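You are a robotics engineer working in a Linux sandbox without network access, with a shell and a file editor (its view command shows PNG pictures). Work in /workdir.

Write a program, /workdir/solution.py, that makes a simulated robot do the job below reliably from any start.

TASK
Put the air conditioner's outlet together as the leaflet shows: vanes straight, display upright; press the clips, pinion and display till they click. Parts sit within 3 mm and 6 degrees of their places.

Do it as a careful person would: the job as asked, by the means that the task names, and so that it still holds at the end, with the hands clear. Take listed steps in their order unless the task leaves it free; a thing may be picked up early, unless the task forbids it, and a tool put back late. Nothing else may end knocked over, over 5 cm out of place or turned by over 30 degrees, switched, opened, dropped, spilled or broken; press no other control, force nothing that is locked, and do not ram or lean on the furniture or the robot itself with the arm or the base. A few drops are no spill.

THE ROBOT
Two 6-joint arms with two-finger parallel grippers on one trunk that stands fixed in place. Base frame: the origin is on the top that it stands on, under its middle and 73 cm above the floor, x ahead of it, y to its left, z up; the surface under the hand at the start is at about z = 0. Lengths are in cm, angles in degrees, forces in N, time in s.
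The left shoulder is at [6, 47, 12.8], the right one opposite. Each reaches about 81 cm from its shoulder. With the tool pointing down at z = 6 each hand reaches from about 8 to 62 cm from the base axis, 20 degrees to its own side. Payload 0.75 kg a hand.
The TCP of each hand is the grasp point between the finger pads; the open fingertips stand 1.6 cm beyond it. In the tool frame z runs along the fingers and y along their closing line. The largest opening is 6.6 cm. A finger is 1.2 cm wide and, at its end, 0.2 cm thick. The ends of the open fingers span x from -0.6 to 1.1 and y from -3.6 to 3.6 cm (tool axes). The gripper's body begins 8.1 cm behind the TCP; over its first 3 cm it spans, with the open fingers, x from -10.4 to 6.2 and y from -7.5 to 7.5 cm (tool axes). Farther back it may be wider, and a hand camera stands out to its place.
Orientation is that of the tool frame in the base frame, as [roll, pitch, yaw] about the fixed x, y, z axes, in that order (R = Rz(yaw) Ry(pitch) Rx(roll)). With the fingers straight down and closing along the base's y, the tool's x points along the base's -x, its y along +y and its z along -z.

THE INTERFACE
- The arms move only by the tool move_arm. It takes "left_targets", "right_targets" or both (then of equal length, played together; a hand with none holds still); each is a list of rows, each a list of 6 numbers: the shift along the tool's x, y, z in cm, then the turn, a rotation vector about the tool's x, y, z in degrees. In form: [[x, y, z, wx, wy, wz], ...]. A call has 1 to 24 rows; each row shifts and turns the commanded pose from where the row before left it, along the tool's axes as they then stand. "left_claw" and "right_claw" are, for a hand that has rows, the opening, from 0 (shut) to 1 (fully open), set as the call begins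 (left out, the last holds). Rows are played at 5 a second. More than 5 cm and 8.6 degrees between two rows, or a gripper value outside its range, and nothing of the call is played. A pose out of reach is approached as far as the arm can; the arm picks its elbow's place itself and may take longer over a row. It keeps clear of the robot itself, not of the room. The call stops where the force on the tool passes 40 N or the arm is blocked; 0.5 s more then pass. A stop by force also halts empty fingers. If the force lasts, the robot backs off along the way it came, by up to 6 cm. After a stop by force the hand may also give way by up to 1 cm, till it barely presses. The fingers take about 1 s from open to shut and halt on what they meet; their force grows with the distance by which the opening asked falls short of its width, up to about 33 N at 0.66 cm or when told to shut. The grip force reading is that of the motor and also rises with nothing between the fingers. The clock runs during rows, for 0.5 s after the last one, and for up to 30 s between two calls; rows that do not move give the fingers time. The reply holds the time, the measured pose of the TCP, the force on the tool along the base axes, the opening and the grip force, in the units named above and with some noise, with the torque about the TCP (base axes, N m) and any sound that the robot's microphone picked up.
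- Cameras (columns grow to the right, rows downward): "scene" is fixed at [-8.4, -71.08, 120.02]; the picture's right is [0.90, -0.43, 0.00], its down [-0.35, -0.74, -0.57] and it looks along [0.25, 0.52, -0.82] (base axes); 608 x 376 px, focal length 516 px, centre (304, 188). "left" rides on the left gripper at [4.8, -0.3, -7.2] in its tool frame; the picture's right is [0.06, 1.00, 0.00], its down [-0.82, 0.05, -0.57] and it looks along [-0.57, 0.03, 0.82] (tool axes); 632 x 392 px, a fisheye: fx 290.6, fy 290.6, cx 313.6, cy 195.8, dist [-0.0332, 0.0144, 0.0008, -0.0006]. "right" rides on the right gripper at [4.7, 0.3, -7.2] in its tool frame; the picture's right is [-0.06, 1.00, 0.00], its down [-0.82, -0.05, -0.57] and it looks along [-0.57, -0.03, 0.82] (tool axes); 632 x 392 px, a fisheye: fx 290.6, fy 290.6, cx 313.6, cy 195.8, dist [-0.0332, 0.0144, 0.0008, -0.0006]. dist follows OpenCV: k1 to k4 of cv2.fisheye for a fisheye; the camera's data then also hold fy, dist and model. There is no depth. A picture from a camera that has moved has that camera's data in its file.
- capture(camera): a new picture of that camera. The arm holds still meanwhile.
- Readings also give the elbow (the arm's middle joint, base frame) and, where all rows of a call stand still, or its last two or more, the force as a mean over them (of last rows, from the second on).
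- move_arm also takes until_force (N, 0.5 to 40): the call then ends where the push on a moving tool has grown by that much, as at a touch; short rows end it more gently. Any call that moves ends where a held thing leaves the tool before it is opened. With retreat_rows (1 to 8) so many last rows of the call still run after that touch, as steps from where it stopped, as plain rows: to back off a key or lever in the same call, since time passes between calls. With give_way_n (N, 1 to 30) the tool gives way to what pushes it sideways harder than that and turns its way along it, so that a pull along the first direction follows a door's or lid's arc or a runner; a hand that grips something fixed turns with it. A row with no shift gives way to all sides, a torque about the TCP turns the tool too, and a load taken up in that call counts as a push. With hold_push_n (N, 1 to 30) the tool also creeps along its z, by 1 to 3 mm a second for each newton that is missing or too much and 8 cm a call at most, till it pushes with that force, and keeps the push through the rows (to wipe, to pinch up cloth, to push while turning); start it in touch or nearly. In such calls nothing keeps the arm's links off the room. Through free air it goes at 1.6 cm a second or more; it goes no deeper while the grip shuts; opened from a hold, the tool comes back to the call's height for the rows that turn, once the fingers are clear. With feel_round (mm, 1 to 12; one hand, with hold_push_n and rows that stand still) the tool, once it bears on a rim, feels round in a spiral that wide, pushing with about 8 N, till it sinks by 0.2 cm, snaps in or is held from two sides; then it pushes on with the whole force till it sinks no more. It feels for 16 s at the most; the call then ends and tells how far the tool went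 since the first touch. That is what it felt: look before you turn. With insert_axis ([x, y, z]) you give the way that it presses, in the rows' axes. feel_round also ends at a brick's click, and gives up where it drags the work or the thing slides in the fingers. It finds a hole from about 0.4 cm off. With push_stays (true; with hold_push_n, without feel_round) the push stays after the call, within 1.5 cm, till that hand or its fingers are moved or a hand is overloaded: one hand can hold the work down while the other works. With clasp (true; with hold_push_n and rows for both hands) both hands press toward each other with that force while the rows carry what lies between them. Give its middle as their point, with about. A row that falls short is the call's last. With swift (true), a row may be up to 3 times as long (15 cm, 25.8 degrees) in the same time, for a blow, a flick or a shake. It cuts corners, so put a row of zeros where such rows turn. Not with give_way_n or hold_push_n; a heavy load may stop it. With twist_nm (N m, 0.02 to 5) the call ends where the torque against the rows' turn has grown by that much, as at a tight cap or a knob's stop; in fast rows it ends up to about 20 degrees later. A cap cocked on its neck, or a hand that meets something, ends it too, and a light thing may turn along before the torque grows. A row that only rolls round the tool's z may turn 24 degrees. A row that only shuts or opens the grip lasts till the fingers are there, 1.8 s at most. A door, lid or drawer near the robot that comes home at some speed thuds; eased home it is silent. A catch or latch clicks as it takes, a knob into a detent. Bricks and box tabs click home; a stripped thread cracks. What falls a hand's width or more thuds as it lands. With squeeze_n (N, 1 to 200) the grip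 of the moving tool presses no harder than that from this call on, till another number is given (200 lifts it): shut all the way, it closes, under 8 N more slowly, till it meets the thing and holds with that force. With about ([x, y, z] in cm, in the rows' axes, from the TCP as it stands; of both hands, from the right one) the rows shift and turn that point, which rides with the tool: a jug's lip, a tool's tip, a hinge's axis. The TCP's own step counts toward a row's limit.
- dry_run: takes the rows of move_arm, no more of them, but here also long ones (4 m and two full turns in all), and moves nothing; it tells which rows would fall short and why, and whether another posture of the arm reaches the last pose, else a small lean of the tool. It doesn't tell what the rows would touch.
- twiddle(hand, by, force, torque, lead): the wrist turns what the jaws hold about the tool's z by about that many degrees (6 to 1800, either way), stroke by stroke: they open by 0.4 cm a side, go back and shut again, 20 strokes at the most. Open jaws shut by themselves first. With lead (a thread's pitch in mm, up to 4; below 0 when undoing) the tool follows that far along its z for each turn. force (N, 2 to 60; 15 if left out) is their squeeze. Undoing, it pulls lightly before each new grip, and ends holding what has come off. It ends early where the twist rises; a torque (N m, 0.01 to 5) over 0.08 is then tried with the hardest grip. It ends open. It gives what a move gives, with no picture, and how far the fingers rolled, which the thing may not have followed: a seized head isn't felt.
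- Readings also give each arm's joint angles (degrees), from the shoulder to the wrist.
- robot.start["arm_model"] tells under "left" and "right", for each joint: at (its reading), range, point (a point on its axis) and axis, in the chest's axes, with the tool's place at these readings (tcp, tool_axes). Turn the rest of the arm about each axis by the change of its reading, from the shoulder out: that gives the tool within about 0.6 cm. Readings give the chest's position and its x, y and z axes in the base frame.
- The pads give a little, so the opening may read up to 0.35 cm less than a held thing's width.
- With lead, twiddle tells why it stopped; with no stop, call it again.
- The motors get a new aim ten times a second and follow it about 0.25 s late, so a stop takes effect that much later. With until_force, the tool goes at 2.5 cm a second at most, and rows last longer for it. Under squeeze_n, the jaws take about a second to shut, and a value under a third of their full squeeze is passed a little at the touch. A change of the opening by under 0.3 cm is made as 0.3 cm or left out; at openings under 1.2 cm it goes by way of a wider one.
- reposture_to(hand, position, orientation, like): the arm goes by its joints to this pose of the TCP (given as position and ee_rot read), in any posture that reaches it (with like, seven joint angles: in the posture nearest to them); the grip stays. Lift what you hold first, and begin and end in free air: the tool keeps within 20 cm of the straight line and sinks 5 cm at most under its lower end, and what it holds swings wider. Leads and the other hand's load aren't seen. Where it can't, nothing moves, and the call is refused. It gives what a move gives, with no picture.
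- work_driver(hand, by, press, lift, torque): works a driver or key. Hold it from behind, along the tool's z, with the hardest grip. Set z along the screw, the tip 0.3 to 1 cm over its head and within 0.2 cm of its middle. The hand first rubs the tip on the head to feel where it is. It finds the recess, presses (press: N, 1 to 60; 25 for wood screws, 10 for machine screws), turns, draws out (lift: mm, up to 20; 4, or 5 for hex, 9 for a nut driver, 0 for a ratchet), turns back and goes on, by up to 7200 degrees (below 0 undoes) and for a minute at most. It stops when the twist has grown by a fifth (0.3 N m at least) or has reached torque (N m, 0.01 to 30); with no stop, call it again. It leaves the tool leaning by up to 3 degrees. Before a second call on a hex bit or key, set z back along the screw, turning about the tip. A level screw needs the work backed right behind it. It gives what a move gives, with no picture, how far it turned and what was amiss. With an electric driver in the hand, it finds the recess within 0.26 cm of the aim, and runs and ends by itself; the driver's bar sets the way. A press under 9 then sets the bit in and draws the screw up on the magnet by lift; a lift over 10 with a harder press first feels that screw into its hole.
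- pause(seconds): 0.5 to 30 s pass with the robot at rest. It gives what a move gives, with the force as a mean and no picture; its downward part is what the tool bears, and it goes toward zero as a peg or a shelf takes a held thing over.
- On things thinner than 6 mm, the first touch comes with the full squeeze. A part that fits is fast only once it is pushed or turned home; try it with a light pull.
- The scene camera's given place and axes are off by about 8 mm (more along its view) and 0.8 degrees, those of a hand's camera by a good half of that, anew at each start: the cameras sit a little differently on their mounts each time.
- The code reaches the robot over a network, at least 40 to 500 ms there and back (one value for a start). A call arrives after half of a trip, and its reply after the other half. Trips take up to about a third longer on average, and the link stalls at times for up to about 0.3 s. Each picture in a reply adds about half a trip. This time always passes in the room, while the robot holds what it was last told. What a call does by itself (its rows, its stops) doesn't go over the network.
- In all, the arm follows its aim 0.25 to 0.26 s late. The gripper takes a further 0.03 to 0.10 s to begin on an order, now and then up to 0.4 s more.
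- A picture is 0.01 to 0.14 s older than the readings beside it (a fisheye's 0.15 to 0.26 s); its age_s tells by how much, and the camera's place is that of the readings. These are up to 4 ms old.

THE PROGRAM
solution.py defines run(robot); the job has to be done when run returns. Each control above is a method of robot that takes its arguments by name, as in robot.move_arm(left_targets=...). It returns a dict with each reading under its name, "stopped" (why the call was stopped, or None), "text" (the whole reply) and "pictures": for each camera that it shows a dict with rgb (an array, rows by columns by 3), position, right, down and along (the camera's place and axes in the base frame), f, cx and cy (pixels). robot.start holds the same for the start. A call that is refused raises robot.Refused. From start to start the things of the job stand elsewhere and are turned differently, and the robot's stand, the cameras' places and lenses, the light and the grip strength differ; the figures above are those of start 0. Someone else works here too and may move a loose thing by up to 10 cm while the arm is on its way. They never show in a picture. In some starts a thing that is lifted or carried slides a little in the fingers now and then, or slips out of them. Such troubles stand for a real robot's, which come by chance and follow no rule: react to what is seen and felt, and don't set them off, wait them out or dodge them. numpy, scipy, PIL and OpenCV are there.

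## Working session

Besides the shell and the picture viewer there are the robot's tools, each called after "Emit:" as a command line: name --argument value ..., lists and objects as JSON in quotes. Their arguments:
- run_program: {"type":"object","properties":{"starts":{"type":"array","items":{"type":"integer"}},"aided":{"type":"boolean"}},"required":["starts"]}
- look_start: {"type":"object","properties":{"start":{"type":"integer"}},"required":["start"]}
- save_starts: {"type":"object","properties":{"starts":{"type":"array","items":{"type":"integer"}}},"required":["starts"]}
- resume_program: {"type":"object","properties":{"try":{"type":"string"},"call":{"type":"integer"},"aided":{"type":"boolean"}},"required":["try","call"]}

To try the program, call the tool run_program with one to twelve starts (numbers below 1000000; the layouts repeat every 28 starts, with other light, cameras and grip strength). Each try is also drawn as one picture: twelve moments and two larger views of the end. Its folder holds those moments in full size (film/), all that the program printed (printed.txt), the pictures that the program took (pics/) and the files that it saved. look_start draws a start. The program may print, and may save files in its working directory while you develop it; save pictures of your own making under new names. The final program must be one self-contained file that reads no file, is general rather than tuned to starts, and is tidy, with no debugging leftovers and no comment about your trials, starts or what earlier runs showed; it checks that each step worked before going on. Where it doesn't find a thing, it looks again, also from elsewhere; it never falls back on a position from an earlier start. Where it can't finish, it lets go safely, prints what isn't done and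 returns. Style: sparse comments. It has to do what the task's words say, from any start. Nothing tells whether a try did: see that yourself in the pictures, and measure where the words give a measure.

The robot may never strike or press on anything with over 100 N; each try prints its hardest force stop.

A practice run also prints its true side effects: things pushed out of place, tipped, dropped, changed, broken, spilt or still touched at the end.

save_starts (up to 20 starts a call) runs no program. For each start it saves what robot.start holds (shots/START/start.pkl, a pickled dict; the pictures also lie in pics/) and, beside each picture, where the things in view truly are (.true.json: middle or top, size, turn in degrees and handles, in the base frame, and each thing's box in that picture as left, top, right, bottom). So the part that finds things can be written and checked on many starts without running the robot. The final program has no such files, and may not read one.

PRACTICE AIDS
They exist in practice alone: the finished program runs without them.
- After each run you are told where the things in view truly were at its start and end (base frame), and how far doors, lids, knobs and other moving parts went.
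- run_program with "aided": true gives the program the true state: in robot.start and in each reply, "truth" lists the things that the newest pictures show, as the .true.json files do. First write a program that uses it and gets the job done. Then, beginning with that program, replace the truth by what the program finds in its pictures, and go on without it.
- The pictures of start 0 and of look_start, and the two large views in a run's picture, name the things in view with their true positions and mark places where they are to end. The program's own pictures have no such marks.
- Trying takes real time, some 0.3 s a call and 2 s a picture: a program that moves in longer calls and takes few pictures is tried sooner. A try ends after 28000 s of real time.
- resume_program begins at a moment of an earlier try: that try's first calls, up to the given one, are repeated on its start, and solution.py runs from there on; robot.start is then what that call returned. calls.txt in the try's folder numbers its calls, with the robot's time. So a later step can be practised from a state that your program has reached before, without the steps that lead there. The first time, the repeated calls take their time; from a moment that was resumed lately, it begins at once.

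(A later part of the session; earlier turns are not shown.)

```bash
cd /workdir && cat src/b_parts.py debug.py; cat tmp/lg.sh
```

```text
# ---------------------------------------------------------------- the parts
# Housing axes: x toward its tall wall, y toward the display, z up. Each part's axes are parallel to
# these when it is in its place.

WHITE, FLOOR, GREY, BLACK = (200, 200, 200), (130, 132, 136), (130, 132, 136), (43, 40, 36)
BLUE, WOOD, CREAM, BRASS = (76, 113, 163), (185, 150, 98), (202, 190, 161), (143, 110, 54)
DECK = .8
PEG_X, PEG_TOP = 1.38, 2.49
PEG_Y = [12.75, 9.25, 5.75, 2.25, -2.25, -5.75, -9.25, -12.75]
POST_X, POST_Y, POST_TOP = -3.22, 15.1, 3.8
SLOT, RIM = 2.6, 1.59
CRANK = 3.0
MOTOR_AT, DISPLAY_AT = (2.58, -18.06), (1.78, 18.06)


def housing_shape():
    s = [box(-6.42, 6.42, -20.2, 20.2, 0, DECK, WHITE), box(-6.03, 6.02, -14.3, 14.3, DECK, DECK + .01, FLOOR),
         box(6.02, 6.42, -20.2, 20.2, DECK, 2.89, WHITE), box(-6.42, -6.03, -14.38, 14.38, DECK, 2.76, WHITE)]
    s += [rod(PEG_X, y, .215, DECK, PEG_TOP, WHITE, sides=10) for y in PEG_Y]
    for side in (-1, 1):
        y0, y1 = side * POST_Y - .58, side * POST_Y + .58
        s += [box(POST_X - .99, POST_X + .99, y0, y1, DECK, SLOT, WHITE),
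              box(POST_X - .99, POST_X - .41, y0, y1, SLOT, POST_TOP, WHITE),
              box(POST_X + .41, POST_X + .99, y0, y1, SLOT, POST_TOP, WHITE),
              box(6.42, 8.35, side * 17 - 1.2, side * 17 + 1.2, 0, .5, (170, 170, 176))]
    (x, y), (u, v) = DISPLAY_AT, MOTOR_AT
    rims = [(x - 3.19, x - 2.85, y - 1.97, y + 1.97), (x + 2.85, x + 3.19, y - 1.97, y + 1.97),
            (x - 2.85, x + 2.85, y - 1.97, y - 1.63), (x - 2.85, x + 2.85, y + 1.63, y + 1.97),
            (u - 3.41, u - 2.9, v - 1.96, v + 1.96), (u + 1.45, u + 1.96, v - 1.96, v + 1.96),
            (u - 2.9, u + 1.45, v - 1.96, v - 1.45), (u - 2.9, u + 1.45, v + 1.45, v + 1.96),
            (u - 2.9, u - 1.45, v - 1.45, v - .8), (u - 2.9, u - 1.45, v + .8, v + 1.45)]
    return Shape(s + [box(*rim, DECK, RIM, WHITE) for rim in rims])


def vane_shape():
    blade = [(-1.38, 2.25), (1.77, 2.25), (1.77, 5.15), (1.43, 5.48), (-1.04, 4.87), (-1.38, 4.53)]
    return Shape([rod(0, 0, .64, 0, 2.07, BLACK), rod(0, 0, .64, 2.07, 2.56, BLACK, .13),
                  prism(blade, -.118, .118, BLACK, axis=1), box(.3, 3.77, -.118, .118, 0, 2.98, BLACK),
                  rod(CRANK, 0, .49, 2.98, 3.18, BLACK, sides=12), rod(CRANK, 0, .205, 3.18, 4.12, BLACK, sides=8),
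                  rod(CRANK, 0, .205, 4.12, 4.36, BLACK, .05, sides=8)])


def bar_shape():
    ends = [-6.2] + [(i - 1.5) * 3.5 + k * .33 for i in range(4) for k in (-1, 1)] + [6.2]
    s = [box(-.65, -.33, -6.2, 6.2, 0, .4, GREY), box(.33, .65, -6.2, 6.2, 0, .4, GREY)]
    s += [box(-.33, .33, a, b, 0, .4, GREY) for a, b in zip(ends[::2], ends[1::2])]
    return Shape(s + [box(-.45, .45, -.64, .64, .4, 2.4, GREY)])


def flap_shape():
    section = [(-3.69, -.24), (-3.69, -.15), (-2.4, .4), (-.8, .66), (.2, .5), (.8, .08), (.8, -.2), (-1, -.35)]
    return Shape([prism(section, -14.13, 14.13, WHITE, axis=1, round_=True),
                  rod(0, 0, .28, -16, -14.1, WHITE, axis=1, sides=12), rod(0, 0, .28, 14.1, 16, WHITE, axis=1, sides=12)])


def clip_shape():
    return Shape([box(-1.35, 1.35, -.6, .6, 1.06, 1.5, BLUE), box(-1.35, -1.07, -.6, .6, 0, 1.06, BLUE),
                  box(1.07, 1.35, -.6, .6, 0, 1.06, BLUE)], .07)


def motor_shape():
    return Shape([box(-2.21, -1.1, -.75, .75, 0, 1.67, (42, 64, 116)), rod(0, 0, 1.4, 0, 1.9, STEEL, sides=24),
                  rod(0, 0, .45, 1.9, 2.1, BRASS), rod(0, 0, .25, 2.1, 2.9, BRASS, sides=12)])


def pinion_shape():
    return Shape([rod(0, 0, .25, 0, .01, BLACK), rod(0, 0, .65, .005, .86, CREAM), rod(0, 0, 1.07, .86, 1.7, CREAM, sides=24)],
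                 rough=.04)


def display_shape():
    return Shape([box(-2.8, 2.8, -1.6, 1.6, 0, 2.2, (46, 46, 46)), box(-2.32, 2.32, -1.3, 1.3, 2.2, 2.21, (34, 34, 36)),
                  box(-1.39, -1.0, -.54, .54, 2.21, 2.22, (95, 166, 194))])


@lru_cache(40)
def fingers_shape(opening):
    """Both fingers in tool axes; only their straight front part is matched with pictures."""
    def ring(side, x0, x1, y0, y1, z):
        return [(x, side * (opening / 2 + y), z) for x, y in ((x0, y0), (x1, y0), (x1, y1), (x0, y1))]

    s = []
    for side in (-1, 1):
        rings = [ring(side, -.19, .81, 0, .15, TIP), ring(side, -1.83, 1.72, .45, 2.21, -3),
                 ring(side, -2.8, 2.7, .6, 2.7, -4.8), ring(side, -2.4, 2.3, .6, 2.7, -8.1)]
        s += [Solid(a, b, (34, 34, 34)) for a, b in zip(rings, rings[1:])]
    shape = Shape(s, .06)
    shape.outer &= shape.points[:, 2] > -2.2
    return shape


TIP = 1.62
PAD = np.array([.31, 0, TIP])
HOUSING, VANE, BAR, FLAP = housing_shape(), vane_shape(), bar_shape(), flap_shape()
CLIP, MOTOR, PINION, DISPLAY = clip_shape(), motor_shape(), pinion_shape(), display_shape()
DISPLAY_MARK = [(-1.2, y, 2.22) for y in (-.3, 0, .3)]
MOTOR_MARK = list(product((-2.15, -1.6), np.linspace(-.75, .75, 7), (.1, .8, 1.6)))
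FLAP_ENDS, BAR_RUNGS = flap_shape(), bar_shape()
FLAP_ENDS.outer &= abs(FLAP_ENDS.points[:, 1]) > 14.05
BAR_RUNGS.outer &= abs(BAR_RUNGS.tangents[:, 1]) < .5
TRAY = Shape([box(-2.78, 13.53, -8.58, 8.58, 0, .8, WOOD)])
TRAY_HALF = (TRAY.hi - TRAY.centre)[:2]
TRAY_PEGS = [move(8.8 * row, 4.2 * (i - 1.5), .8) for row in (0, 1) for i in range(4)]
BAR_REST = Shape([box(-4.5, 4.5, -4, -3, 0, 1.2, WOOD), box(-4.5, 4.5, 3, 4, 0, 1.2, WOOD), box(-.7, .7, -3, 3, 0, .45, WOOD)])
FLAP_REST = Shape([box(-4.55, .95, y - .5, y + .5, 0, 1.2, WOOD) for y in (-9, 9)] + [box(-2.45, -1.1, -8.5, 8.5, 0, .6, WOOD)])
LEAFLET = Shape([prism([(0, 0), (12, 27.5), (13, 0)], -20.7, 20.7, (230, 222, 210), axis=1),
                 box(13, 25, -20.7, 20.7, 0, .2, WHITE)], .7)
PALM = Shape([box(-2.4, 2.4, -7.5, 7.5, -11.1, -8.1, BLACK), box(-10.4, 6.2, -3.5, 3.5, -14, -8.1, BLACK),
              box(3.8, 6, -1.5, 1.5, -8.1, -7, BLACK), box(-5, 5, -5, 5, -23, -11.1, BLACK)], .7)
POLE = Shape([rod(0, 0, 4.6, 0, 4.5, BLACK), rod(0, 0, 2.4, 4.5, 60, BLACK)], .7)
ARM_BASE = Shape([rod(0, 0, 10.2, 0, 1, BLACK), rod(0, 0, 6.6, 1, 9.5, BLACK), rod(0, 0, 4.8, 9.5, 18, BLACK)], .7)


PITCHES = np.arange(-180, 180, 5)
Grasps = namedtuple('Grasps', 'poses widths costs fitting')


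class Kind:
    """A sort of part: how it is first found lying, which turns leave it alike, and where it can be pinched.

    A pinch is a point, a closing axis, a width and a cost. The first `fitting` of them serve to put it in its place,
    which guides it over the last `entry` cm. It may be let go on the table `slop` degrees off its stance.
    """

    def __init__(self, name, shape, usual, twins, pinches, entry, fitting=1, prop=0, slop=15, clicks=False):
        self.name, self.shape, self.twins, self.pinches = name, shape, [np.eye(4), *twins], pinches
        self.usual = usual
        self.entry, self.fitting, self.prop, self.slop, self.clicks = entry, fitting, prop, slop, clicks

    @cached_property
    def any_way(self):
        """The stances that differ from each other."""
        found = []
        for stance in self.shape.stances[0]:
            if all(angle((stance @ twin)[2, :3], other[2, :3]) > 20 for twin in self.twins for other in found):
                found.append(stance)
        return found

    @cached_property
    def grasps(self):
        """Poses of the tool on the part, for each pinch from all round its closing axis."""
        found = []
        for (i, (point, axis, width, cost)), sign, shallow in product(enumerate(self.pinches), (1, -1), (0, .3, .6)):
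            down = -Z if abs(axis[2]) < .5 else X
            fingers = fingers_shape(round(width + .15, 2))
            probes = fingers.points[fingers.points[:, 2] > -3][::5]
            for pitch in PITCHES:
                G = np.eye(4)
                G[:3, :3] = turn(axis, pitch)[:3, :3] @ np.c_[np.cross(sign * axis, down), sign * axis, down]
                G[:3, 3] = point - G[:3, :3] @ (PAD + (shallow - .5) * Z)
                free = self.shape.distance(apply(G, probes)).min() > -.03
                found.append((G, width, cost + 5 * shallow if free else np.inf, i < self.fitting and abs(pitch) <= 30))
        return Grasps(*map(np.array, zip(*found)))


UPRIGHT, HALF_TURN = [np.eye(4)], [turn(Z, 180)]
VANES = Kind('vane', VANE, UPRIGHT, [],
             [((.1, 0, 3.8), Y, .24, 0), ((.2, 0, 4), X, 3.15, 3), ((0, 0, 2.6), Z, 5.2, 5), ((1.565, 0, 1.4), X, 4.41, 12)],
             1.69, slop=0)
BARS = Kind('link bar', BAR, UPRIGHT + [turn(Y, 96)], HALF_TURN,
            [((0, 0, 1.45), X, .9, 0), ((0, 0, 1.45), Y, 1.28, 1)], 1.18, fitting=2, prop=8, slop=25)
FLAPS = Kind('flap', FLAP, UPRIGHT, [], [((-1.445, y, -.15), X, 4.49, abs(y) / 3) for y in (0, -3, 3)]
             + [((0, y, .05), X, .56, 15) for y in (-15.3, 15.3)], 1., fitting=3, prop=3, slop=0)
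CLIPS = Kind('clip', CLIP, [turn(X, 90)], HALF_TURN,
             [((0, 0, .95), X, 2.7, 0), ((0, 0, 1.2), Y, 1.2, 2)] + [((x, 0, .75), Z, 1.5, 4) for x in (-1.18, 1.18)]
             + [((x, 0, .45), X, .28, 12) for x in (-1.21, 1.21)], .96, clicks=True)
MOTORS = Kind('motor', MOTOR, UPRIGHT, [], [((0, 0, 1.55), apply(turn(Z, a), Y), 2.8, abs(a) / 20) for a in (0, -30, 30)]
              + [((-.4, 0, 1.2), X, 3.61, 3)] + [((0, 0, 2.65), axis, .5, 12) for axis in (X, Y)], .79, fitting=3)
PINIONS = Kind('pinion', PINION, UPRIGHT, [turn(Z, a) for a in range(30, 360, 30)],
               [((0, 0, 1.25), apply(turn(Z, a), Y), 2.16, 0) for a in range(0, 180, 30)], .8, fitting=6, clicks=True)
DISPLAYS = Kind('display', DISPLAY, UPRIGHT, [], [((0, 0, 1.6), Y, 3.2, 0), ((0, 0, 1.6), X, 5.6, 3)], .79, clicks=True)

Seat = namedtuple('Seat', 'name kind at')
VANE_SEATS = [Seat('vane %d' % (i + 1), VANES, (PEG_X, y, DECK)) for i, y in enumerate(PEG_Y)]
SEATS = [*VANE_SEATS,
         Seat('left link bar', BARS, (PEG_X + CRANK, 7.5, DECK + 3.18)),
         Seat('right link bar', BARS, (PEG_X + CRANK, -7.5, DECK + 3.18)),
         Seat('flap', FLAPS, (POST_X, 0, SLOT + .48)),
         Seat('left clip', CLIPS, (POST_X, POST_Y, POST_TOP - .96)),
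         Seat('right clip', CLIPS, (POST_X, -POST_Y, POST_TOP - .96)),
         Seat('motor', MOTORS, (*MOTOR_AT, DECK)),
         Seat('pinion', PINIONS, (*MOTOR_AT, DECK + 2.1)),
         Seat('display', DISPLAYS, (*DISPLAY_AT, DECK))]


class Part(Body):
    def __init__(self, kind, pose=None):
        super().__init__(kind.shape, pose)
        self.kind, self.seat, self.lost_at, self.misses = kind, None, None, []
        self.handled = self.fallen = self.faint = self.offered = self.clicked = False

    def lose(self, where):
        self.pose, self.seat, self.lost_at, self.fallen = None, None, where * (1, 1, 0), True

    def miss(self):
        """Notes that it could not be taken. After three times it is sought anew, first elsewhere."""
        self.misses.append(self.middle)
        if len(self.misses) % 3 == 0:
            self.lose(self.middle)
import pickle,time,traceback,os,sys,builtins
np.set_printoptions(suppress=True,precision=2,linewidth=200)
NAMES={id(globals()[n]):n for n in 'HOUSING VANE BAR FLAP CLIP MOTOR PINION DISPLAY BAR_REST TRAY'.split()}
DBG=dict(n=-1,calls=0,views=[],bench=None,log=open('log.txt','w'),t=0,steps=[])
def log(*a): DBG['log'].write(' '.join(str(x) for x in a)+'\n'); DBG['log'].flush()
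def print(*a):
    log('##',*a); builtins.print(*a)
    if a[0]=='Stopped:': log(traceback.format_exc())
def lean_of(T): return round(float(np.degrees(np.arctan2(-T[2, 0], -T[2, 2])))), round(float(np.degrees(np.arcsin(np.clip(abs(T[2, 1]), 0, 1)))))
def _cap(self,f=Arm.capture):
    v=f(self); DBG['n']+=1; DBG['calls']+=1; v.number=DBG['n']; v.side=self.side; v.width=self.width; v.fits=[]
    DBG['views'].append(dict(n=v.number,call=DBG['calls'],side=v.side,width=v.width,view=v,fits=v.fits,tag='',pic=dict(rgb=cv2.imencode('.jpg',v.rgb,[1,97,cv2.IMWRITE_JPEG_SAMPLING_FACTOR,cv2.IMWRITE_JPEG_SAMPLING_FACTOR_444])[1],f=v.focal[0],fy=v.focal[1],cx=v.centre[0],cy=v.centre[1],dist=v.dist,model='fisheye')))
    for l in DBG['views'][:-1]: _close(l)
    return v
def _close(l):
    if 'view' in l:
        v=l.pop('view'); l['pose']=v.pose; l['tool']=v.pose@inv(getattr(DBG['bench'],v.side).mount); b=DBG['bench']
        l['parts']=[p.pose for p in b.parts]
Arm.capture=_cap
def _init(self,robot,f=Bench.__init__): DBG['bench']=self; f(self,robot)
Bench.__init__=_init
def fit(view,bodies,about,cov,*a,f=fit,**k):
    r=f(view,bodies,about,cov,*a,**k); n=NAMES.get(id(bodies[0].shape),'F')
    view.fits.append((n,inv(view.pose)@r[0]@bodies[0].pose,r[1])); return r
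def _look(self,arm,f=Bench.look):
    before=arm.predict(arm.q); v=f(self,arm)
    if v.fits:
        n,T,s=v.fits[0]; p=apply(arm.pose,PAD)
        log('[%d %s c%d H %.2f d%s]'%(v.number,arm.side[0],DBG['calls'],s,10*gap(before,arm.pose,p)[:3]))
    else: log('[%d %s c%d]'%(v.number,arm.side[0],DBG['calls']))
    return v
Bench.look=_look
def _read(self,reply,f=Arm.read):
    f(self,reply); DBG['calls']+=1; DBG['t']=reply.get('clock',0)
    DBG.setdefault('reads',[]).append((self.side,self.q,getattr(self,'aim',self.q),self.force,self.moment,self.pose,DBG['calls']))
    t=reply.get('text','') if reply is not self.robot.start else ''
    extra=[l for l in t.split('\n') if l and ('short' in l or not l.startswith(('left','right','chest','clock')))]
    if reply.get('stopped') or (extra and (extra!=DBG.get('extra') or 'heard' in t)): log('   REPLY',self.side,reply.get('stopped'),extra)
    DBG['extra']=extra
Arm.read=_read
def _check(self,shape,pose,*a,f=Finder.check,**k):
    s=f(self,shape,pose,*a,**k)
    if DBG.get('checks'): log('     check',NAMES.get(id(shape)),'%.2f sup %.2f shown %.2f'%(s.merit,self.view.fits[-1][2],s.shown),gap(pose,s.pose,s.middle),s.middle)
    return s
Finder.check=_check
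def _track(self,arm,view,part,*a,f=Scout.track,**k):
    DBG['checks']=True; r=f(self,arm,view,part,*a,**k); DBG['checks']=False; return r
Scout.track=_track
def _grip(self,arm,f=Handler.match_grip):
    g=arm.grip; n=len(DBG['views'])
    r=(0,0)
    try: r=f(self,arm); return r
    finally: log('     grip %.2f of'%r[1],' '.join('%.2f'%x[2] for x in DBG['views'][n]['fits'] if x[0]!='HOUSING'),gap(g,arm.grip,PAD),'w %.2f'%arm.width)
Handler.match_grip=_grip
def _shift(self,v,about,free=False,f=Arm.shift):
    p=apply(inv(self.pose),about); r=f(self,v,about,free); v=np.array(v,float); T=DBG.get('goal'); m=None
    if T is not None:
        m=gap(T,self.pose,apply(T,p)); R=turn(Z,self.bearing(about))[:3,:3]; m[:3]=m[:3]@R*10; v[:3]=v[:3]@R*10
        DBG['steps'].append((DBG.get('steer'),self.side,v,m,self.force,self.push))
        log('        cmd %5.1f %5.1f %5.1f | off %5.1f %5.1f %5.1f  %5.1f %5.1f %5.1f | F %5.1f %5.1f %5.1f b %.1f push %.1f'%(*v[:3],*m,*(self.force@R),self.burden,self.push))
    return r
Arm.shift=_shift
def _steer(self,T,point=PAD,step=.2,gain=.7,push=None,f=Arm.steer):
    DBG['goal']=T; DBG['steer']=DBG.get('steer',0)+1; m=gap(T,self.pose,apply(T,point)); m[:3]=m[:3]@turn(Z,self.bearing(T[:3,3]))[:3,:3]*10
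    log('      steer step',step,'push',push,'from',m.round(1)); return f(self,T,point,step,gain,push)
Arm.steer=_steer
def _ft(self,view,f=Scout.follow_tray):
    T=self.tray.pose; r=f(self,view); log('     tray %.2f'%view.fits[-1][2],gap(T,self.tray.pose,self.tray.middle)); return r
Scout.follow_tray=_ft
def _plan(self,part,seat,aside=False,f=Planner.plan):
    s=f(self,part,seat,aside)
    if s is None: log('NO PLAN',seat.name,part.middle); return s
    log('PLAN %s t%.0f c%d %s from %s lean %s w %.2f -> %s lean %s slop %.0f up %.0f %s'%(seat.name,DBG['t'],DBG['calls'],s.arm.side,part.middle.round(1),lean_of(part.pose@s.grasp),s.width,s.end[:3,3].round(1),lean_of(s.end@s.grasp),norm(gap(s.end,s.place.pose)[3:]),angle(s.place.pose[:3,2],Z),'SEAT' if s.final else 'peg' if s.place.guided else ''))
    return s
Planner.plan=_plan
def _err(self,part,seat,f=Fitter.error):
    r=f(self,part,seat); log('ERROR',seat.name,r); return r
Fitter.error=_err
def _fing(self,opening,*a,f=Arm.set_fingers,**k):
    z=self.pose; f(self,opening,*a,**k); log('     fingers %.2f -> %.2f f %.0f moved'%(opening,self.width,self.reply[self.side+'_gripper_force']),(10*gap(z,self.pose)[:3]).round(1))
Arm.set_fingers=_fing
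for _c,_n in ((Handler,'let_go'),(Handler,'insert'),(Handler,'set_down'),(Arm,'press'),(Arm,'feel_round'),(Handler,'shed'),(Handler,'take_stock'),(Fitter,'review'),(Scout,'seek'),(Scout,'find_tray'),(Scout,'inspect'),(Arm,'rise')):
    def _w(self,*a,f=getattr(_c,_n),n=_n,**k): log('   >',n); return f(self,*a,**k)
    setattr(_c,_n,_w)
def dump():
    b=DBG['bench']
    for l in DBG['views']: _close(l)
    pickle.dump(dict(H=b.housing.pose,views=DBG['views'],steps=DBG['steps'],reads=DBG['reads'],tints={a.side:np.median(a.tints,0) for a in b.arms if a.tints},parts=[(p.kind.name,p.pose) for p in b.parts],fixtures=[(NAMES.get(id(f.shape)),f.pose) for f in b.fixtures],leaflet=b.leaflet.pose),open('log.pkl','wb'))
    import resource; print('MB %d cpu %.0f calls %d pics %d clock %.0f'%(resource.getrusage(0).ru_maxrss/1024,time.process_time(),DBG['calls'],len(DBG['views']),DBG['t']))
def run(robot,f=run):
    try: f(robot)
    except Exception: log(traceback.format_exc()); print(traceback.format_exc()[-250:])
    finally: dump()

def _allowed(self,arm,path,f=Bench.allowed):
    r=f(self,arm,path)
    if not r: log('     not allowed',arm.side,arm.predict(path[-1])[:3,3].round(1))
    return r
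Bench.allowed=_allowed
#!/bin/bash
# usage: lg.sh run pattern [n]
L=/workdir/runs/$1/log.txt; n=$(grep -n "$2" $L | head -1 | cut -d: -f1); tail -n +$n $L | grep "^##\|PLAN\|REPLY\|> shed\|> seek\|ERROR\|not allowed" | cut -c1-150 | head -${3:-40}
```

```bash
cd /workdir && cat src/e_arm.py src/f_bench.py
```

```text
# ---------------------------------------------------------------- one arm

STILL = [0.0] * 6
BASE_POSTS = np.array([(3.45, 2.5), (3.45, -2.5), (-2.1, 3.95), (-2.1, -3.95)])
FINGER_MARKS = Shape(fingers_shape(.02).solids, 2.5).points
PALM_MARKS = np.array([*product((-1.3, 1.3), (-7.7, 7.7), [-8.1]), (-11.2, -2.3, -9.7), (-11.2, 2.3, -9.7), (6.2, 0, -8.4)])


def facing(yaw, lean=0.0):
    """Fingers down, then tipped by `lean` toward the heading `yaw`; the camera rides on the near side."""
    return turn(Z, yaw) @ turn(Y, 180 - lean)


def opened(points, opening):
    """Points of the shut fingers, for one opening or for each of many."""
    return points + np.asarray(opening)[..., None, None] / 2 * np.sign(points) * Y


class Trouble(Exception):
    """A step has failed. `blame` is what it costs to try it the same way again."""

    def __init__(self, text, blame=3):
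        super().__init__(text)
        self.blame = blame


class Arm:
    """An arm with soft joints. `pose` is where the tool truly is, as far as the pictures have told."""

    OPEN = 6.6

    def __init__(self, robot, side):
        self.robot, self.side = robot, side
        model = robot.start['arm_model'][side]
        points = np.array(model['point'])
        self.sign = np.sign(model['axis'][0][2])
        self.shoulder = points[1] + robot.start['chest position']
        self.upper, self.fore = norm(points[3] - points[1]), norm(points[5] - points[3])
        self.hand = norm(model['tcp'] - points[5])
        self.crook = angle(points[3] - points[1], Z) * np.sign(
            np.cross(Z, points[3] - points[1]) @ model['axis'][1]) - model['at'][1]
        self.limits = np.delete(np.array(model['range'], float), 2, 0)
        self.fixes, self.offsets, self.learnt = [], np.zeros(6), None
        self.held, self.grip, self.support, self.tints = None, None, None, []
        self.drags, self.clicks, self.failures = [6.0], 0, 0
        self.read(robot.start)
        self.aim = self.q + self.slack(self.q).mean(0)
        self.mount = inv(self.chain(self.q)[0]) @ camera_pose(robot.start['pictures'][side])

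    # kinematics

    def chain(self, q):
        """The tool's pose for joint angles q, and a point and an axis for each joint."""
        s, c = self.sign, np.radians(self.crook)
        links = [(Z * s, (0, 0, 0)), (Y, (self.upper * np.sin(c), 0, self.upper * np.cos(c))), (Y, (0, 0, 0)),
                 (Z * s, (0, 0, self.fore)), (Y, (0, 0, 0)), (Z * s, (0, 0, self.hand))]
        turns = Rotation.from_rotvec([axis * a for (axis, _), a in zip(links, q)], degrees=True).as_matrix()
        R, p, joints = np.eye(3), self.shoulder, []
        for (axis, link), step in zip(links, turns):
            joints.append((p, R @ axis))
            R = R @ step
            p = p + R @ link
        T = move(p)
        T[:3, :3] = R
        return T, np.array(joints)

    def solve(self, T):
        """Joint angles for a pose, or for each of a stack of poses."""
        x, y, z = (T[..., :3, 3] - self.hand * T[..., :3, 2] - self.shoulder).T
        r, bearing = np.hypot(x, y), heading((x, y))
        far = np.clip(np.hypot(r, z), 8, self.upper + self.fore - .01)
        lean = np.arctan2(r, z) - np.arccos(np.minimum((self.upper ** 2 + far ** 2 - self.fore ** 2) / (2 * self.upper * far), 1))
        fore = np.degrees(np.arctan2(r - self.upper * np.sin(lean), z - self.upper * np.cos(lean)))
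        M = (Rotation.from_euler('ZY', np.transpose([bearing, fore]), degrees=True).inv().as_matrix() @ T[..., :3, :3]).T
        lift = np.degrees(lean) - self.crook
        return np.transpose([self.sign * bearing, lift, fore - lift, self.sign * heading(M[2]),
                             np.degrees(np.arccos(np.clip(M[2, 2], -1, 1))), self.sign * heading((-M[0, 2], M[1, 2]))])

    def jacobian(self, q, about):
        joints = self.chain(q)[1]
        return np.vstack([np.radians(np.cross(joints[:, 1], about - joints[:, 0])).T, joints[:, 1].T])

    # what the readings miss: joint offsets, sag, a base offset and a smooth remainder

    DEVIATION = np.array([2, 1.2, 1.2, 2.5, 2, 2.5] + [.6] * 4 + [1.2, 1.2, .1] + [.05] * 3 + [.3] * 3)
    REMAINDER = np.diag([.08] * 3 + [.2] * 3) ** 2

    def features(self, q):
        T, joints = self.chain(q + self.offsets)
        J = self.jacobian(q + self.offsets, T[:3, 3])
        lever = np.cross(T[:3, 3] - 11 * T[:3, 2] - joints[1:5, 0], -Z)
        sag = (lever * joints[1:5, 1]).sum(1) / (50, 30, 9, 9)
        return T, np.hstack([J, J[:, 1:5] * sag, np.eye(6)[:, :3], np.kron(np.eye(2), T[:3, :3])]) * self.DEVIATION

    def likeness(self, q):
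        return np.exp(-((np.array([fix[0] for fix in self.fixes]) - q) ** 2).sum(1) / (2 * 25 ** 2))

    def learn(self, pose, cov):
        """Takes in that the tool is now at `pose`."""
        noise = cov + np.diag([.012] * 3 + [.04] * 3) ** 2
        apart = [fix for fix in self.fixes if abs(fix[0] - self.q).max() > 2.5]
        self.fixes = apart[:6] + apart[6:][-34:] + [(self.q, pose, noise)]
        self.digest()

    def digest(self):
        for _ in range(2 if len(self.fixes) < 8 else 1):
            if self.learnt:
                self.offsets = self.learnt[3][:6]
            poses, A = zip(*(self.features(fix[0]) for fix in self.fixes))
            A = np.vstack(A)
            y = np.concatenate([gap(T, fix[1]) for T, fix in zip(poses, self.fixes)])
            y += A[:, :6] @ (self.offsets / self.DEVIATION[:6])
            K = A @ A.T + np.kron([self.likeness(fix[0]) for fix in self.fixes], self.REMAINDER)
            K = np.linalg.inv(K + block_diag(*[fix[2] for fix in self.fixes]))
            self.learnt = A, K, K @ y, A.T @ K @ y * self.DEVIATION
        self.pose = self.predict(self.q)

    def predict(self, q, doubt=False):
        T, a = self.features(q)
        cov = a @ a.T + self.REMAINDER
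        if self.learnt:
            A, K, weights, _ = self.learnt
            k = a @ A.T + np.kron(self.likeness(q), self.REMAINDER)
            T = nudge(k @ weights - a[:, :6] @ (self.offsets / self.DEVIATION[:6]), T[:3, 3]) @ T
            cov = cov - k @ K @ k.T
        return cov if doubt else T

    def joints_for(self, T):
        q = self.solve(T) - self.offsets
        for _ in range(2):
            q = self.solve(T @ inv(self.predict(q)) @ self.chain(q)[0])
        return q

    def in_range(self, q, margin=0):
        lo = np.maximum(self.limits[:, 0] + 5, (-180, -180, 30, -110, 18, -180))
        hi = np.minimum(self.limits[:, 1] - 5, (180, 180, 165, 110, 180, 180))
        return ((q > lo + margin) & (q < hi - margin)).all(-1)

    def strain(self, poses, opening):
        """How awkward it is to come down to each of these poses."""
        q, above = (self.solve(move(rise * Z) @ poses) - self.offsets for rise in (0, 5))
        reach, leeway = norm(poses[:, :2, 3] - self.shoulder[:2], axis=1), self.leeway(poses, opening)
        cost = (q[:, 5] / 110) ** 2 + (q[:, 3] / 60) ** 2 + np.maximum(abs(q[:, 2] - 97) - 37, 0) / 6 + (reach / 58) ** 4
        cost += 5 * np.maximum(1.3 - leeway, 0) ** 2
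        return np.where(self.in_range(q, 4) & self.in_range(above, 4) & (leeway > -.4), cost, np.inf)

    def leeway(self, poses, opening):
        """How far the hand is from the zone round its base that the robot, going by its readings, keeps it out of."""
        spots = np.reshape(poses, (-1, 4, 4))[:, :3, 3]
        spot = spots[norm(spots - self.shoulder, axis=1).argmin()]
        if norm((spot - self.shoulder)[:2]) > 30:
            return np.full(np.shape(poses)[:-2], 9.0)
        upright = move(spot) @ facing(self.bearing(spot))
        origin = self.shoulder * (1, 1, 0) - gap(upright, self.chain(self.joints_for(upright))[0], spot + 4 * Z)[:3]
        turns, places = np.swapaxes(poses[..., :3, :3], -1, -2), poses[..., None, :3, 3] - origin
        x, y, z = np.moveaxis(np.concatenate([opened(FINGER_MARKS, opening) @ turns, PALM_MARKS @ turns], -2) + places, -1, 0)
        beside, over = np.min([np.hypot(x - u, y - v) for u, v in BASE_POSTS], 0) - 5.35, z - 7.9
        return np.where(np.minimum(beside, over) > 0, np.hypot(beside, over), np.maximum(beside, over)).min(-1) - 1.8

    def outward(self, T):
        return unit((T[:3, 3] - self.shoulder) * (1, 1, 0))

    def bearing(self, point):
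        return heading(point[:2] - self.shoulder[:2])

    # moving

    def read(self, reply):
        self.reply = reply
        heard = ' '.join(line for line in reply.get('text', '').splitlines() if line.startswith('heard'))
        self.clicks += 'snap' in heard or 'click' in heard
        T = move(reply[self.side + '_position'])
        T[:3, :3] = Rotation.from_euler('xyz', reply[self.side + '_ee_rot'], degrees=True).as_matrix()
        q = np.delete(np.array(reply[self.side + '_joint angles'], float), 2)
        F = self.chain(q)[0]
        scale = np.repeat([.01, .06], 3)
        J = self.jacobian(q, F[:3, 3]) / scale[:, None]
        self.q = q + np.linalg.solve(J.T @ J + np.eye(6) / .06 ** 2, J.T @ (gap(F, T) / scale))
        self.pose = self.predict(self.q)
        self.width = reply[self.side + '_gripper_width']
        self.force = np.array(reply.get(self.side + '_mean force', reply[self.side + '_ft_force']), float)
        self.moment = np.array(reply[self.side + '_moment'], float)

    def slack(self, q):
        """How far each joint's aim lies from it while its angle shrinks, and while it grows."""
        reach = self.upper * np.sin(np.radians(q[1] + self.crook)) + self.fore * np.sin(np.radians(q[1] + q[2]))
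        return np.array([[-.08, -.038 * reach, -.66, -.08, -.1, -.05], [.08, -.007 * reach, 0, .08, .1, .05]])

    def rows(self, poses, pace=1.0):
        rows = []
        for A, B in zip(poses, poses[1:]):
            D = inv(A) @ B
            n = int(max(norm(D[:3, 3]) / 4.9, norm(rotvec(D)) / 8.5) / pace) + 1
            for i in range(n):
                shift = turn(rotvec(D), -i / n)[:3, :3] @ D[:3, 3] / n
                rows.append([float(v) for v in (*shift, *rotvec(D) / n)])
        return rows

    def send(self, rows, aim, free=True, **options):
        """Plays rows that end at the joint aims `aim`. Returns why they stopped, if they did."""
        for i in range(0, len(rows), 24):
            self.read(self.robot.move_arm(**{self.side + '_targets': rows[i:i + 24]}, **options))
            if self.reply['stopped']:
                self.aim = self.q
                return self.reply['stopped']
        self.aim = self.q + np.clip(aim - self.q, *self.slack(self.q) + [[-.3], [.3]]) if free else aim

    def play(self, path, pace=1.0, **options):
        """Follows a list of joint angles, taking up each joint's slack."""
        aims, last = [self.aim], self.q
        lag = np.clip(self.aim - self.q, *self.slack(self.q))
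        for q in path:
            lag = np.clip(lag + 8 * (q - last), *self.slack(q))
            aims.append(q + lag)
            last = q
        return self.send(self.rows([self.chain(q)[0] for q in aims], pace) + [STILL], aims[-1], **options)

    def line(self, T, step=1.0, start=None):
        """Joint angles along the straight way to T."""
        start = self.pose if start is None else start
        v = gap(start, T)
        n = int(max(norm(v[:3]) / step, norm(v[3:]) / (3 * step))) + 1
        return [self.joints_for(nudge(v * (i + 1) / n, start[:3, 3]) @ start) for i in range(n)]

    def shift(self, v, about, free=False):
        """Moves the aim, wherever it is, by the six numbers v."""
        aim = self.aim + self.joints_for(nudge(np.array(v, float), about) @ self.pose) - self.joints_for(self.pose)
        return self.send(self.rows([self.chain(q)[0] for q in (self.aim, aim)]) + [STILL] * 2, aim, free)

    @property
    def empty(self):
        return self.width < .06

    @property
    def barred(self):
        return "robot's body" in self.reply['text']

    @property
    def burden(self):
        """The upward force on the tool that would account for the shoulder's torque."""
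        origin, axis = self.chain(self.q)[1][1]
        lever = np.cross(axis, self.pose[:3, 3] - origin)
        return (lever @ self.force + 100 * axis @ self.moment) / lever[2]

    @property
    def push(self):
        return self.burden - np.percentile(self.drags[-60:], 70)

    def steer(self, T, point=PAD, step=.2, gain=.7, push=None):
        """Goes up or down to T in short steps, which the joints follow closely, each correcting the course.

        With `push` it ends where it is held back by that force. Returns the height that is left.
        """
        def miss():
            return gap(self.pose, T, apply(self.pose, point))

        way = np.sign(miss()[2])
        for _ in range(int(abs(miss()[2]) / step) + 10):
            v, before = miss(), self.q
            if way * v[2] < .04 or self.push > (push or 15):
                break
            v = np.r_[gain * v[:2], way * min(step, way * v[2] + .05), gain * v[3:]]
            if self.shift(v, apply(self.pose, point), not push) or self.barred:
                break
            if not push and ((self.q - before)[1:3] > (.15, .05)).all():
                self.drags.append(self.burden)
        return -miss()[2]

    def relax(self):
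        """Takes back the push on what the tool stands on."""
        for _ in range(4):
            if self.push > 1:
                self.shift([0, 0, (self.push + 2) / 25, 0, 0, 0], self.pose[:3, 3])

    def press(self, force, floor, heard):
        """Pushes down ever harder, up to `force` and no lower than `floor`, till more than `heard` clicks are counted."""
        for _ in range(30):
            if self.clicks > heard or self.force[2] > force or self.pose[2, 3] < floor[2, 3]:
                break
            if self.shift([0, 0, -.12, 0, 0, 0], self.pose[:3, 3]):
                break
        self.relax()

    def feel_round(self):
        """Lets the robot seek the hole in what it holds, from where that bears on a rim."""
        self.send([STILL] * 3, self.aim, hold_push_n=8, feel_round=2, insert_axis=(-self.pose[2, :3]).tolist())

    def rise(self, height):
        self.relax()
        return self.play(self.line(move(height * Z) @ self.pose, .5))

    def set_fingers(self, opening, squeeze=200):
        rows = [STILL] * int(3 + abs(opening - self.width) / 1.2)
        claw = float(np.clip(opening / self.OPEN, 0, 1))
        self.send(rows, self.aim, False, squeeze_n=squeeze, **{self.side + '_claw': claw})

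    def capture(self):
        self.read(self.robot.pause(seconds=.5))
        return View(self.robot.capture(camera=self.side)['pictures'][self.side], self.pose @ self.mount)


# ---------------------------------------------------------------- the bench: moving about and looking

AWAY = move(120, 0, 0)


def hand(pose, opening):
    return [Body(fingers_shape(round(opening, 2)), pose), Body(PALM, pose)]


class Bench:
    def __init__(self, robot):
        self.robot = robot
        self.left, self.right = self.arms = Arm(robot, 'left'), Arm(robot, 'right')
        self.housing = None
        self.fixtures = [Body(POLE, np.eye(4))] + [Body(ARM_BASE, move(*arm.shoulder[:2], 0)) for arm in self.arms]
        self.leaflet, self.flap_rest, self.tray = Body(LEAFLET, move(42, 0, 0)), Body(FLAP_REST, AWAY), Body(TRAY, AWAY)
        self.fixtures += [self.flap_rest, self.tray]
        self.parts = [Part(VANES, AWAY @ peg) for peg in TRAY_PEGS]
        self.parts += map(Part, (BARS, BARS, FLAPS, CLIPS, CLIPS, MOTORS, PINIONS, DISPLAYS))
        self.mishaps = []

    def things(self, *but):
        but = [None, *but, *(arm.held for arm in self.arms)]
        return [b for b in (self.housing, *self.parts, *self.fixtures, self.leaflet) if b not in but and b.pose is not None]

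    def load(self, arm, pose=None):
        pose = arm.pose if pose is None else pose
        return [Body(arm.held.shape, pose @ arm.grip)] if arm.held else []

    def room(self, arm, pose, opening=None):
        """How far the hand at `pose`, and what it holds, stay from everything else."""
        ours = hand(pose, round(arm.width if opening is None else opening)) + self.load(arm, pose)
        return min(lowest(ours), clearance(ours, self.things(), 3.0))

    def reaches(self, arm, pose):
        q = arm.joints_for(pose)
        return arm.in_range(q) and norm(arm.predict(q)[:3, 3] - pose[:3, 3]) < .2

    def swing(self, arm, A, B):
        """Joint angles for a way round the arm's own base, from pose A to pose B."""
        def polar(T):
            q = arm.joints_for(T)
            wrist = arm.chain(q)[1][4, 0] - arm.shoulder
            return np.r_[q[0], norm(wrist[:2]), wrist[2], q[3:]], q

        (a, qa), (b, qb) = polar(A), polar(B)
        n = int(max(abs(qa - qb).max() / 7, norm(A[:3, 3] - B[:3, 3]) / 3)) + 2
        path = []
        for t in (1 - np.cos(np.linspace(0, np.pi, n + 1)[1:])) / 4 + np.linspace(0, .5, n + 1)[1:]:
            p = a + t * (b - a)
            q = arm.solve(move(arm.shoulder + (p[1], 0, p[2] - arm.hand)) @ facing(0))
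            path.append(np.r_[p[0], q[1:3], p[3:]])
        return path

    def routes(self, arm, goal):
        def raised(T, height):
            low = lowest(hand(T, round(arm.width)) + self.load(arm, T))
            return move(0, 0, max(height - low, 0)) @ T

        def drawn(T, reach):
            now = norm(T[:2, 3] - arm.shoulder[:2])
            return move(arm.outward(T) * (np.clip(now, 0 if reach > 90 else 23, reach) - now)) @ T

        yield self.swing(arm, arm.pose, goal)
        for reach, ahead in ((99, 0), (42, 0), (30, 0), (99, 6)):
            for height in (5.5, 9.5, 13):
                A, B = raised(arm.pose, height), raised(goal, height)
                stops = [A, *(move(ahead * X) @ drawn(T, reach) for T in (A, B)), B]
                legs = [self.swing(arm, a, b) for a, b in zip(stops, stops[1:]) if norm(a - b) > .01]
                yield arm.line(A, 2) + sum(legs, []) + arm.line(goal, 1.5, B)

    def route(self, arm, goal):
        """The first way to `goal` that keeps clear of things and of the robot."""
        ends = [(T[:3, 3], self.room(arm, T)) for T in (arm.pose, goal)]

        def clear(q, share):
            T = arm.predict(q)
            wanted = min([2.5] + [room - .15 + .4 * norm(T[:2, 3] - p[:2]) for p, room in ends])
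            return q[4] > 8 and self.room(arm, T) >= min(wanted, share * wanted)

        for share in (1, .5):
            for path in self.routes(arm, goal):
                if all(clear(q, share) for q in path) and self.allowed(arm, path):
                    return [a + t * (b - a) for a, b in zip([arm.q, *path], path) for t in np.arange(share, 1.1, share)]

    def follow(self, arm, path):
        if path is None:
            raise Trouble('the %s arm has no free way' % arm.side, 20)
        reason = arm.play(path)
        if reason:
            raise Trouble(reason, 0 if 'left the tool' in reason else 3)

    def travel(self, arm, goal):
        self.park(self.arms[arm is self.left])
        self.follow(arm, self.route(arm, goal))

    def check_descent(self, arm, goal):
        if not self.allowed(arm, arm.line(move(1.5 * Z) @ goal, 2) + [arm.joints_for(move(-.4 * Z) @ goal)]):
            raise Trouble('the %s arm would meet the robot' % arm.side, 20)

    def allowed(self, arm, path):
        poses = [arm.chain(q)[0] for q in [arm.q, *path[:-1][::-(1 + len(path) // 20)][::-1], path[-1]]]
        rows = [[float(v) for v in (*D[:3, 3], *rotvec(D))] for D in (inv(A) @ B for A, B in zip(poses, poses[1:]))]
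        return "robot's body" not in self.robot.dry_run(**{arm.side + '_targets': rows})['text']

    def rest(self, arm):
        return move(arm.shoulder + (24, 0, 5)) @ facing(0)

    def park(self, arm):
        if norm(arm.pose[:3, 3] - self.rest(arm)[:3, 3]) > 6:
            self.follow(arm, self.route(arm, self.rest(arm)))

    def overlook(self, arm, point, distance, yaw=None, lean=0):
        """Brings the hand to where its camera has `point` in plain view."""
        self.park(self.arms[arm is self.left])
        radial, attempts = arm.bearing(point), 0
        yaw = radial if yaw is None else yaw
        for extra, swerve in product((0, 10, 20, 30, 40), (0, 30, -30, 60, -60, 90, -90)):
            T = turn(apply(turn(Z, radial), Y), -extra) @ facing(yaw + swerve, lean)
            T = move(point - apply(T, arm.mount[:3, 3] + distance * unit((-.25, 0, 1)))) @ T
            if attempts < 8 and self.reaches(arm, T) and self.room(arm, T) > 1.5:
                attempts += 1
                path = self.route(arm, T)
                if path:
                    return self.follow(arm, path)
        raise Trouble('the %s camera cannot be brought over (%.0f, %.0f)' % (arm.side, *point[:2]))

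    def look(self, arm):
        """A picture from the hand. Where the housing shows in it, the arm learns where it truly is."""
        view = arm.capture()
        view.covers = hand(arm.pose, arm.width)[:1] + self.load(arm)
        if self.housing is None:
            return view
        others = [b for b in self.things() if b is not self.housing]
        if len(Outline(view, [self.housing], others)) > 150:
            cov = arm.predict(arm.q, doubt=True) + np.diag([.06] * 3 + [.2] * 3) ** 2
            unsure = np.trace(cov[:3, :3]) > .25 ** 2
            D, support, left = fit(view, [self.housing], arm.pose[:3, 3], cov, others, tries=4 * unsure)
            if support > (.62 if unsure else .52):
                arm.learn(inv(D) @ arm.pose, left)
                view.pose = arm.pose @ arm.mount
                view.covers = hand(arm.pose, arm.width)[:1] + self.load(arm)
                if len(arm.tints) < 6:
                    arm.tints.append(self.tint(view))
        return view

    def tint(self, view):
        """The camera's colour cast, from how it shows the housing."""
        points = apply(self.housing.pose, HOUSING.skin[0][HOUSING.skin[1][:, 2] > .9])
        pixels = view.project(points)
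        _, which, colour = cast(view.eye, unit(points - view.eye), self.things() + view.covers)
        shown = view.inside(pixels) & (which == 0)
        return np.median(tones(view.sample(pixels[shown])) - tones(colour[shown]), 0) * (1, 1, 0)

    # calibration

    def fit_mount(self, arm):
        """Finds the camera's true place on the hand from the outline of the fingers at several openings."""
        def explain(shots):
            mount, cov, supports = arm.mount, spread(np.eye(4), .45, .35), []
            for view, fingers in shots:
                view.pose = arm.pose @ mount
                D, support, left = fit(view, [Body(fingers, arm.pose)], view.eye, cov, tries=0 if supports else 4)
                mount, cov = inv(arm.pose) @ inv(D) @ view.pose, left + spread(np.eye(4), .01, .02)
                supports.append(support)
            return np.mean(supports), mount

        for least in (.87, .8, .7):
            shots = []
            for opening in (4, 2, .6, arm.OPEN):
                arm.set_fingers(opening)
                shots.append((arm.capture(), fingers_shape(round(arm.width, 2))))
            support, mount = max((explain(shots[i:] + shots[:i]) for i in range(4)), key=lambda r: r[0])
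            if support > least:
                arm.mount = mount
                return
            self.travel(arm, turn(Z, -20 * arm.sign, arm.shoulder) @ arm.pose)
        raise Trouble('the %s camera could not be calibrated' % arm.side)

    def spot_housing(self, view):
        """The likeliest pose of the housing: the patch of its size that is least like the table."""
        points = GRID + Z
        pixels = view.project(points)
        colour = view.sample(pixels)
        hidden = cast(view.eye, unit(points.reshape(-1, 3) - view.eye), view.covers)[1].reshape(GRID.shape[:2]) >= 0
        warmth = (colour[..., 0] - colour[..., 2]) / (colour[..., 0] + colour[..., 2] + 10)
        seen = view.inside(pixels) & ~hidden & (colour.mean(-1) > 45) & (abs(GRID - (25, 0, 0)) < (25, 40, 1)).all(-1)
        cold, warm = np.percentile(warmth[seen], (8, 70))
        return rectangle(np.clip((cold + warm - 2 * warmth) / (warm - cold), -1, 1) * seen, (6.42, 20.2), range(-20, 21, 2))

    def find_housing(self, arm):
        for y, yaw, distance in ((0, 20, 32), (6, 35, 30), (-3, 5, 34), (3, 50, 28)):
            self.overlook(arm, np.array([24, -arm.sign * y, 0]), distance, arm.sign * yaw)
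            view = arm.capture()
            view.covers = hand(arm.pose, arm.width)[:1]
            guess = self.spot_housing(view)
            D, support, left = fit(view, [Body(HOUSING, guess)], guess[:3, 3], spread(np.eye(4), [.8, .8, 1.2], [3, 3, 2]), tries=6)
            if support > .65:
                seen = D @ guess
                if self.housing is None:
                    self.housing = Body(HOUSING, flat(seen))
                arm.learn(self.housing.pose @ inv(seen) @ arm.pose, spread(np.eye(4), .15, .3))
                return
        raise Trouble('the housing was not found')

    def calibrate(self, arm):
        self.fit_mount(arm)
        self.find_housing(arm)
        stations = [(8, 26, 20, 0), (16, 22, 70, 0), (16, 20, -20, 0), (12, 24, 40, 30), (5, 18, 110, 0), (0, 18, 60, 25),
                    (18, 18, 20, -20), (10, 17, 0, 0)]
        for y, distance, yaw, lean in stations:
            with suppress(Trouble):
                self.overlook(arm, apply(self.housing.pose, (0, -arm.sign * y, 0)), distance, arm.sign * yaw, lean)
                self.look(arm)
        if len(arm.fixes) < 4:
            raise Trouble('the %s arm could not be calibrated' % arm.side)

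    def settle_frame(self):
        """Shifts all that is known so that the arms' bases stand where the robot says they do."""
        a, b = (arm.shoulder + arm.learnt[3][10:13] for arm in self.arms)
        told = (self.left.shoulder + self.right.shoulder) / 2
        W = move(*told[:2], 0) @ turn(Z, 90 - heading(a - b)) @ move(*-(a + b)[:2] / 2, 0)
        self.housing.pose = W @ self.housing.pose
        for arm in self.arms:
            arm.fixes = [(q, W @ pose, noise) for q, pose, noise in arm.fixes]
            arm.digest()
```

```bash
cd /workdir && ls runs | grep -E "031_start138|034_start140|034_start128|034_start139"; L=runs/034_start140/log.txt; n=$(grep -n "slipped out" $L | tail -1 | cut -d: -f1); grep -n "slipped out\|INJ\|drop" $L | head; sed -n "$((n-40)),$((n+6))p" $L | grep -v "cmd\|check" | cut -c1-220
```

```text
031_start138
034_start128
034_start139
034_start140
1004:## the link bar has slipped out
   > let_go
     fingers 1.98 -> 2.00 f 0 moved [-0.4 -1.8 -6.1]
   > rise
     fingers 6.60 -> 6.56 f 0 moved [0.6 1.1 5.1]
[112 r c868 H 0.88 d[-0.06 -0.13  0.31]]
ERROR left link bar [-0.04  0.25  0.21 -0.84  0.33 -0.05]
PLAN left link bar t1622 c868 left from [30.8 10.3  5.4] lean (1, 0) w 0.90 -> [13. 12.  0.] lean (0, 0) slop 0 up 0 
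[113 l c872 H 0.86 d[ 0.02  0.15 -0.25]]
     fingers 2.70 -> 2.68 f 0 moved [-0.1  0.5 -0.9]
      steer step 0.35 push None from [ 0.4  2.3  3.9 -0.1  0.4  0.5]
      steer step 0.3 push 4 from [-0.2 -1.2 18.8 -0.3 -0.1  0. ]
     fingers 0.00 -> 0.88 f 34 moved [ 0.1 -0.4 -1. ]
   > rise
[114 l c891 H 0.91 d[ 0.11 -0.39  1.07]]
     grip 0.75 of 0.67 [-0.01  0.02  0.03 -0.17  0.1  -0.19] w 0.88
   > set_down
## DROP link bar [13.2 12.   3.8] t1675
     fingers 2.38 -> 2.40 f 0 moved [-0.1  0.7 -2.1]
     fingers 0.00 -> 0.00 f 26 moved [-0.7  0.3 -0.4]
[115 l c897 H 0.79 d[ 0.31  1.23 -0.24]]
     grip 0.00 of  [0. 0. 0. 0. 0. 0.] w 0.00
## the link bar has slipped out
   > take_stock
     fingers 6.60 -> 6.60 f 0 moved [-0.2  0.7 -1.2]
   > seek
[116 l c901 H 0.83 d[-0.05 -0.34  0.44]]
   > inspect
[117 l c904 H 0.82 d[ 0.23 -0.32  0.24]]
```

```bash
cd /workdir && L=runs/034_start140/log.txt; n=$(grep -n "PLAN motor" $L | head -1 | cut -d: -f1); sed -n "$((n)),$((n+60))p" $L | grep -v "cmd\|check" | cut -c1-260; echo ======; L=runs/031_start138/log.txt; n=$(grep -n "PLAN motor" $L | head -1 | cut -d: -f1); sed -n "$((n)),$((n+60))p" $L | grep -v "cmd\|check" | cut -c1-260
```

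```text
PLAN motor t2503 c1327 right from [  7.8 -13.2   1.5] lean (-1, 0) w 2.80 -> [ 29.1 -15.5   0.8] lean (0, 0) slop 0 up 0 SEAT
[164 r c1330]
     fingers 4.60 -> 4.56 f 0 moved [-0.2 -0.5 -0.5]
      steer step 0.35 push None from [-1.5  0.6  4.9 -0.1 -0.   0.1]
      steer step 0.3 push 4 from [ 1.2  0.2 22.5  0.   0.  -0.2]
     fingers 0.00 -> 2.64 f 33 moved [ 0.1 -0.3 -0.8]
   > rise
[165 r c1348]
     grip 0.76 of 0.76 [ 0.02 -0.01  0.04 -0.08 -1.3   0.13] w 2.64
   > insert
   REPLY right stopped in row 5 (right hand): the held thing left the tool; the commanded pose is now the measured one ['stopped in row 5 (right hand): the held thing left the tool; the commanded pose is now the measured one']
## stopped in row 5 (right hand): the held thing left the tool; the commanded pose is now the measured one
   > take_stock
     fingers 6.60 -> 6.60 f 0 moved [-0. -0. -0.]
   > seek
[166 r c1353 H 0.77 d[-0.1  -0.11  0.32]]
   > inspect
[167 r c1356 H 0.75 d[-0.16 -0.6  -0.44]]
[168 r c1359 H 0.65 d[-0.09 -0.09  0.12]]
[169 l c1363 H 0.90 d[ 0.13 -0.43  0.27]]
[170 l c1366 H 0.75 d[ 0.1   0.44 -0.27]]
[171 r c1370 H 0.78 d[0.36 0.08 0.15]]
======
PLAN motor t2069 c1212 right from [ 26.6 -26.6   1.4] lean (1, 0) w 2.80 -> [ 29.8 -19.9   0.8] lean (0, 0) slop 0 up 0 SEAT
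[152 r c1215 H 0.81 d[-0.57 -0.1  -0.5 ]]
     fingers 4.60 -> 4.58 f 0 moved [-0.8 -0.9 -1.1]
      steer step 0.35 push None from [ 0.2 -0.5  6.3 -0.3 -0.2  0.3]
      steer step 0.3 push 4 from [ 0.  -0.1 22.4 -0.1 -0.3 -0.2]
     fingers 0.00 -> 2.66 f 28 moved [-0.1  0.1 -0.3]
   > rise
[153 r c1235 H 0.81 d[0.66 0.28 0.58]]
     grip 0.77 of 0.77 [-0.   -0.02 -0.01  0.17 -0.04  0.03] w 2.66
   > insert
   REPLY right stopped in row 6 (right hand): the held thing left the tool; the commanded pose is now the measured one ['stopped in row 6 (right hand): the held thing left the tool; the commanded pose is now the measured one']
## the right arm was stopped on its way
   > take_stock
     fingers 6.60 -> 6.59 f 0 moved [ 0.5  0.  -0.3]
   > seek
[154 r c1240 H 0.83 d[0.2  0.32 0.35]]
[155 r c1243 H 0.81 d[-0.12 -0.24 -0.25]]
[156 r c1246 H 0.93 d[0.02 0.53 0.13]]
[157 r c1249]
[158 r c1252 H 0.92 d[ 0.05  0.05 -0.06]]
[159 l c1256 H 0.74 d[-0.24 -0.63  0.21]]
[160 r c1260 H 0.69 d[-0.14 -0.3  -0.38]]
[161 r c1263 H 0.83 d[-0.05  0.22  0.17]]
[162 r c1266]
[163 l c1270 H 0.68 d[ 0.28 -0.09  0.08]]
[164 l c1273 H 0.76 d[-0.46  0.25 -0.29]]
[165 r c1277]
[166 r c1280 H 0.88 d[-0.03  0.07 -0.08]]
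   > inspect
[167 r c1283 H 0.78 d[0.38 0.02 0.1 ]]
[168 r c1286 H 0.77 d[0.21 0.09 0.32]]
[169 l c1290]
[170 l c1293 H 0.86 d[0.09 0.48 0.03]]
[171 r c1297 H 0.77 d[ 0.5  -0.46  0.01]]
```

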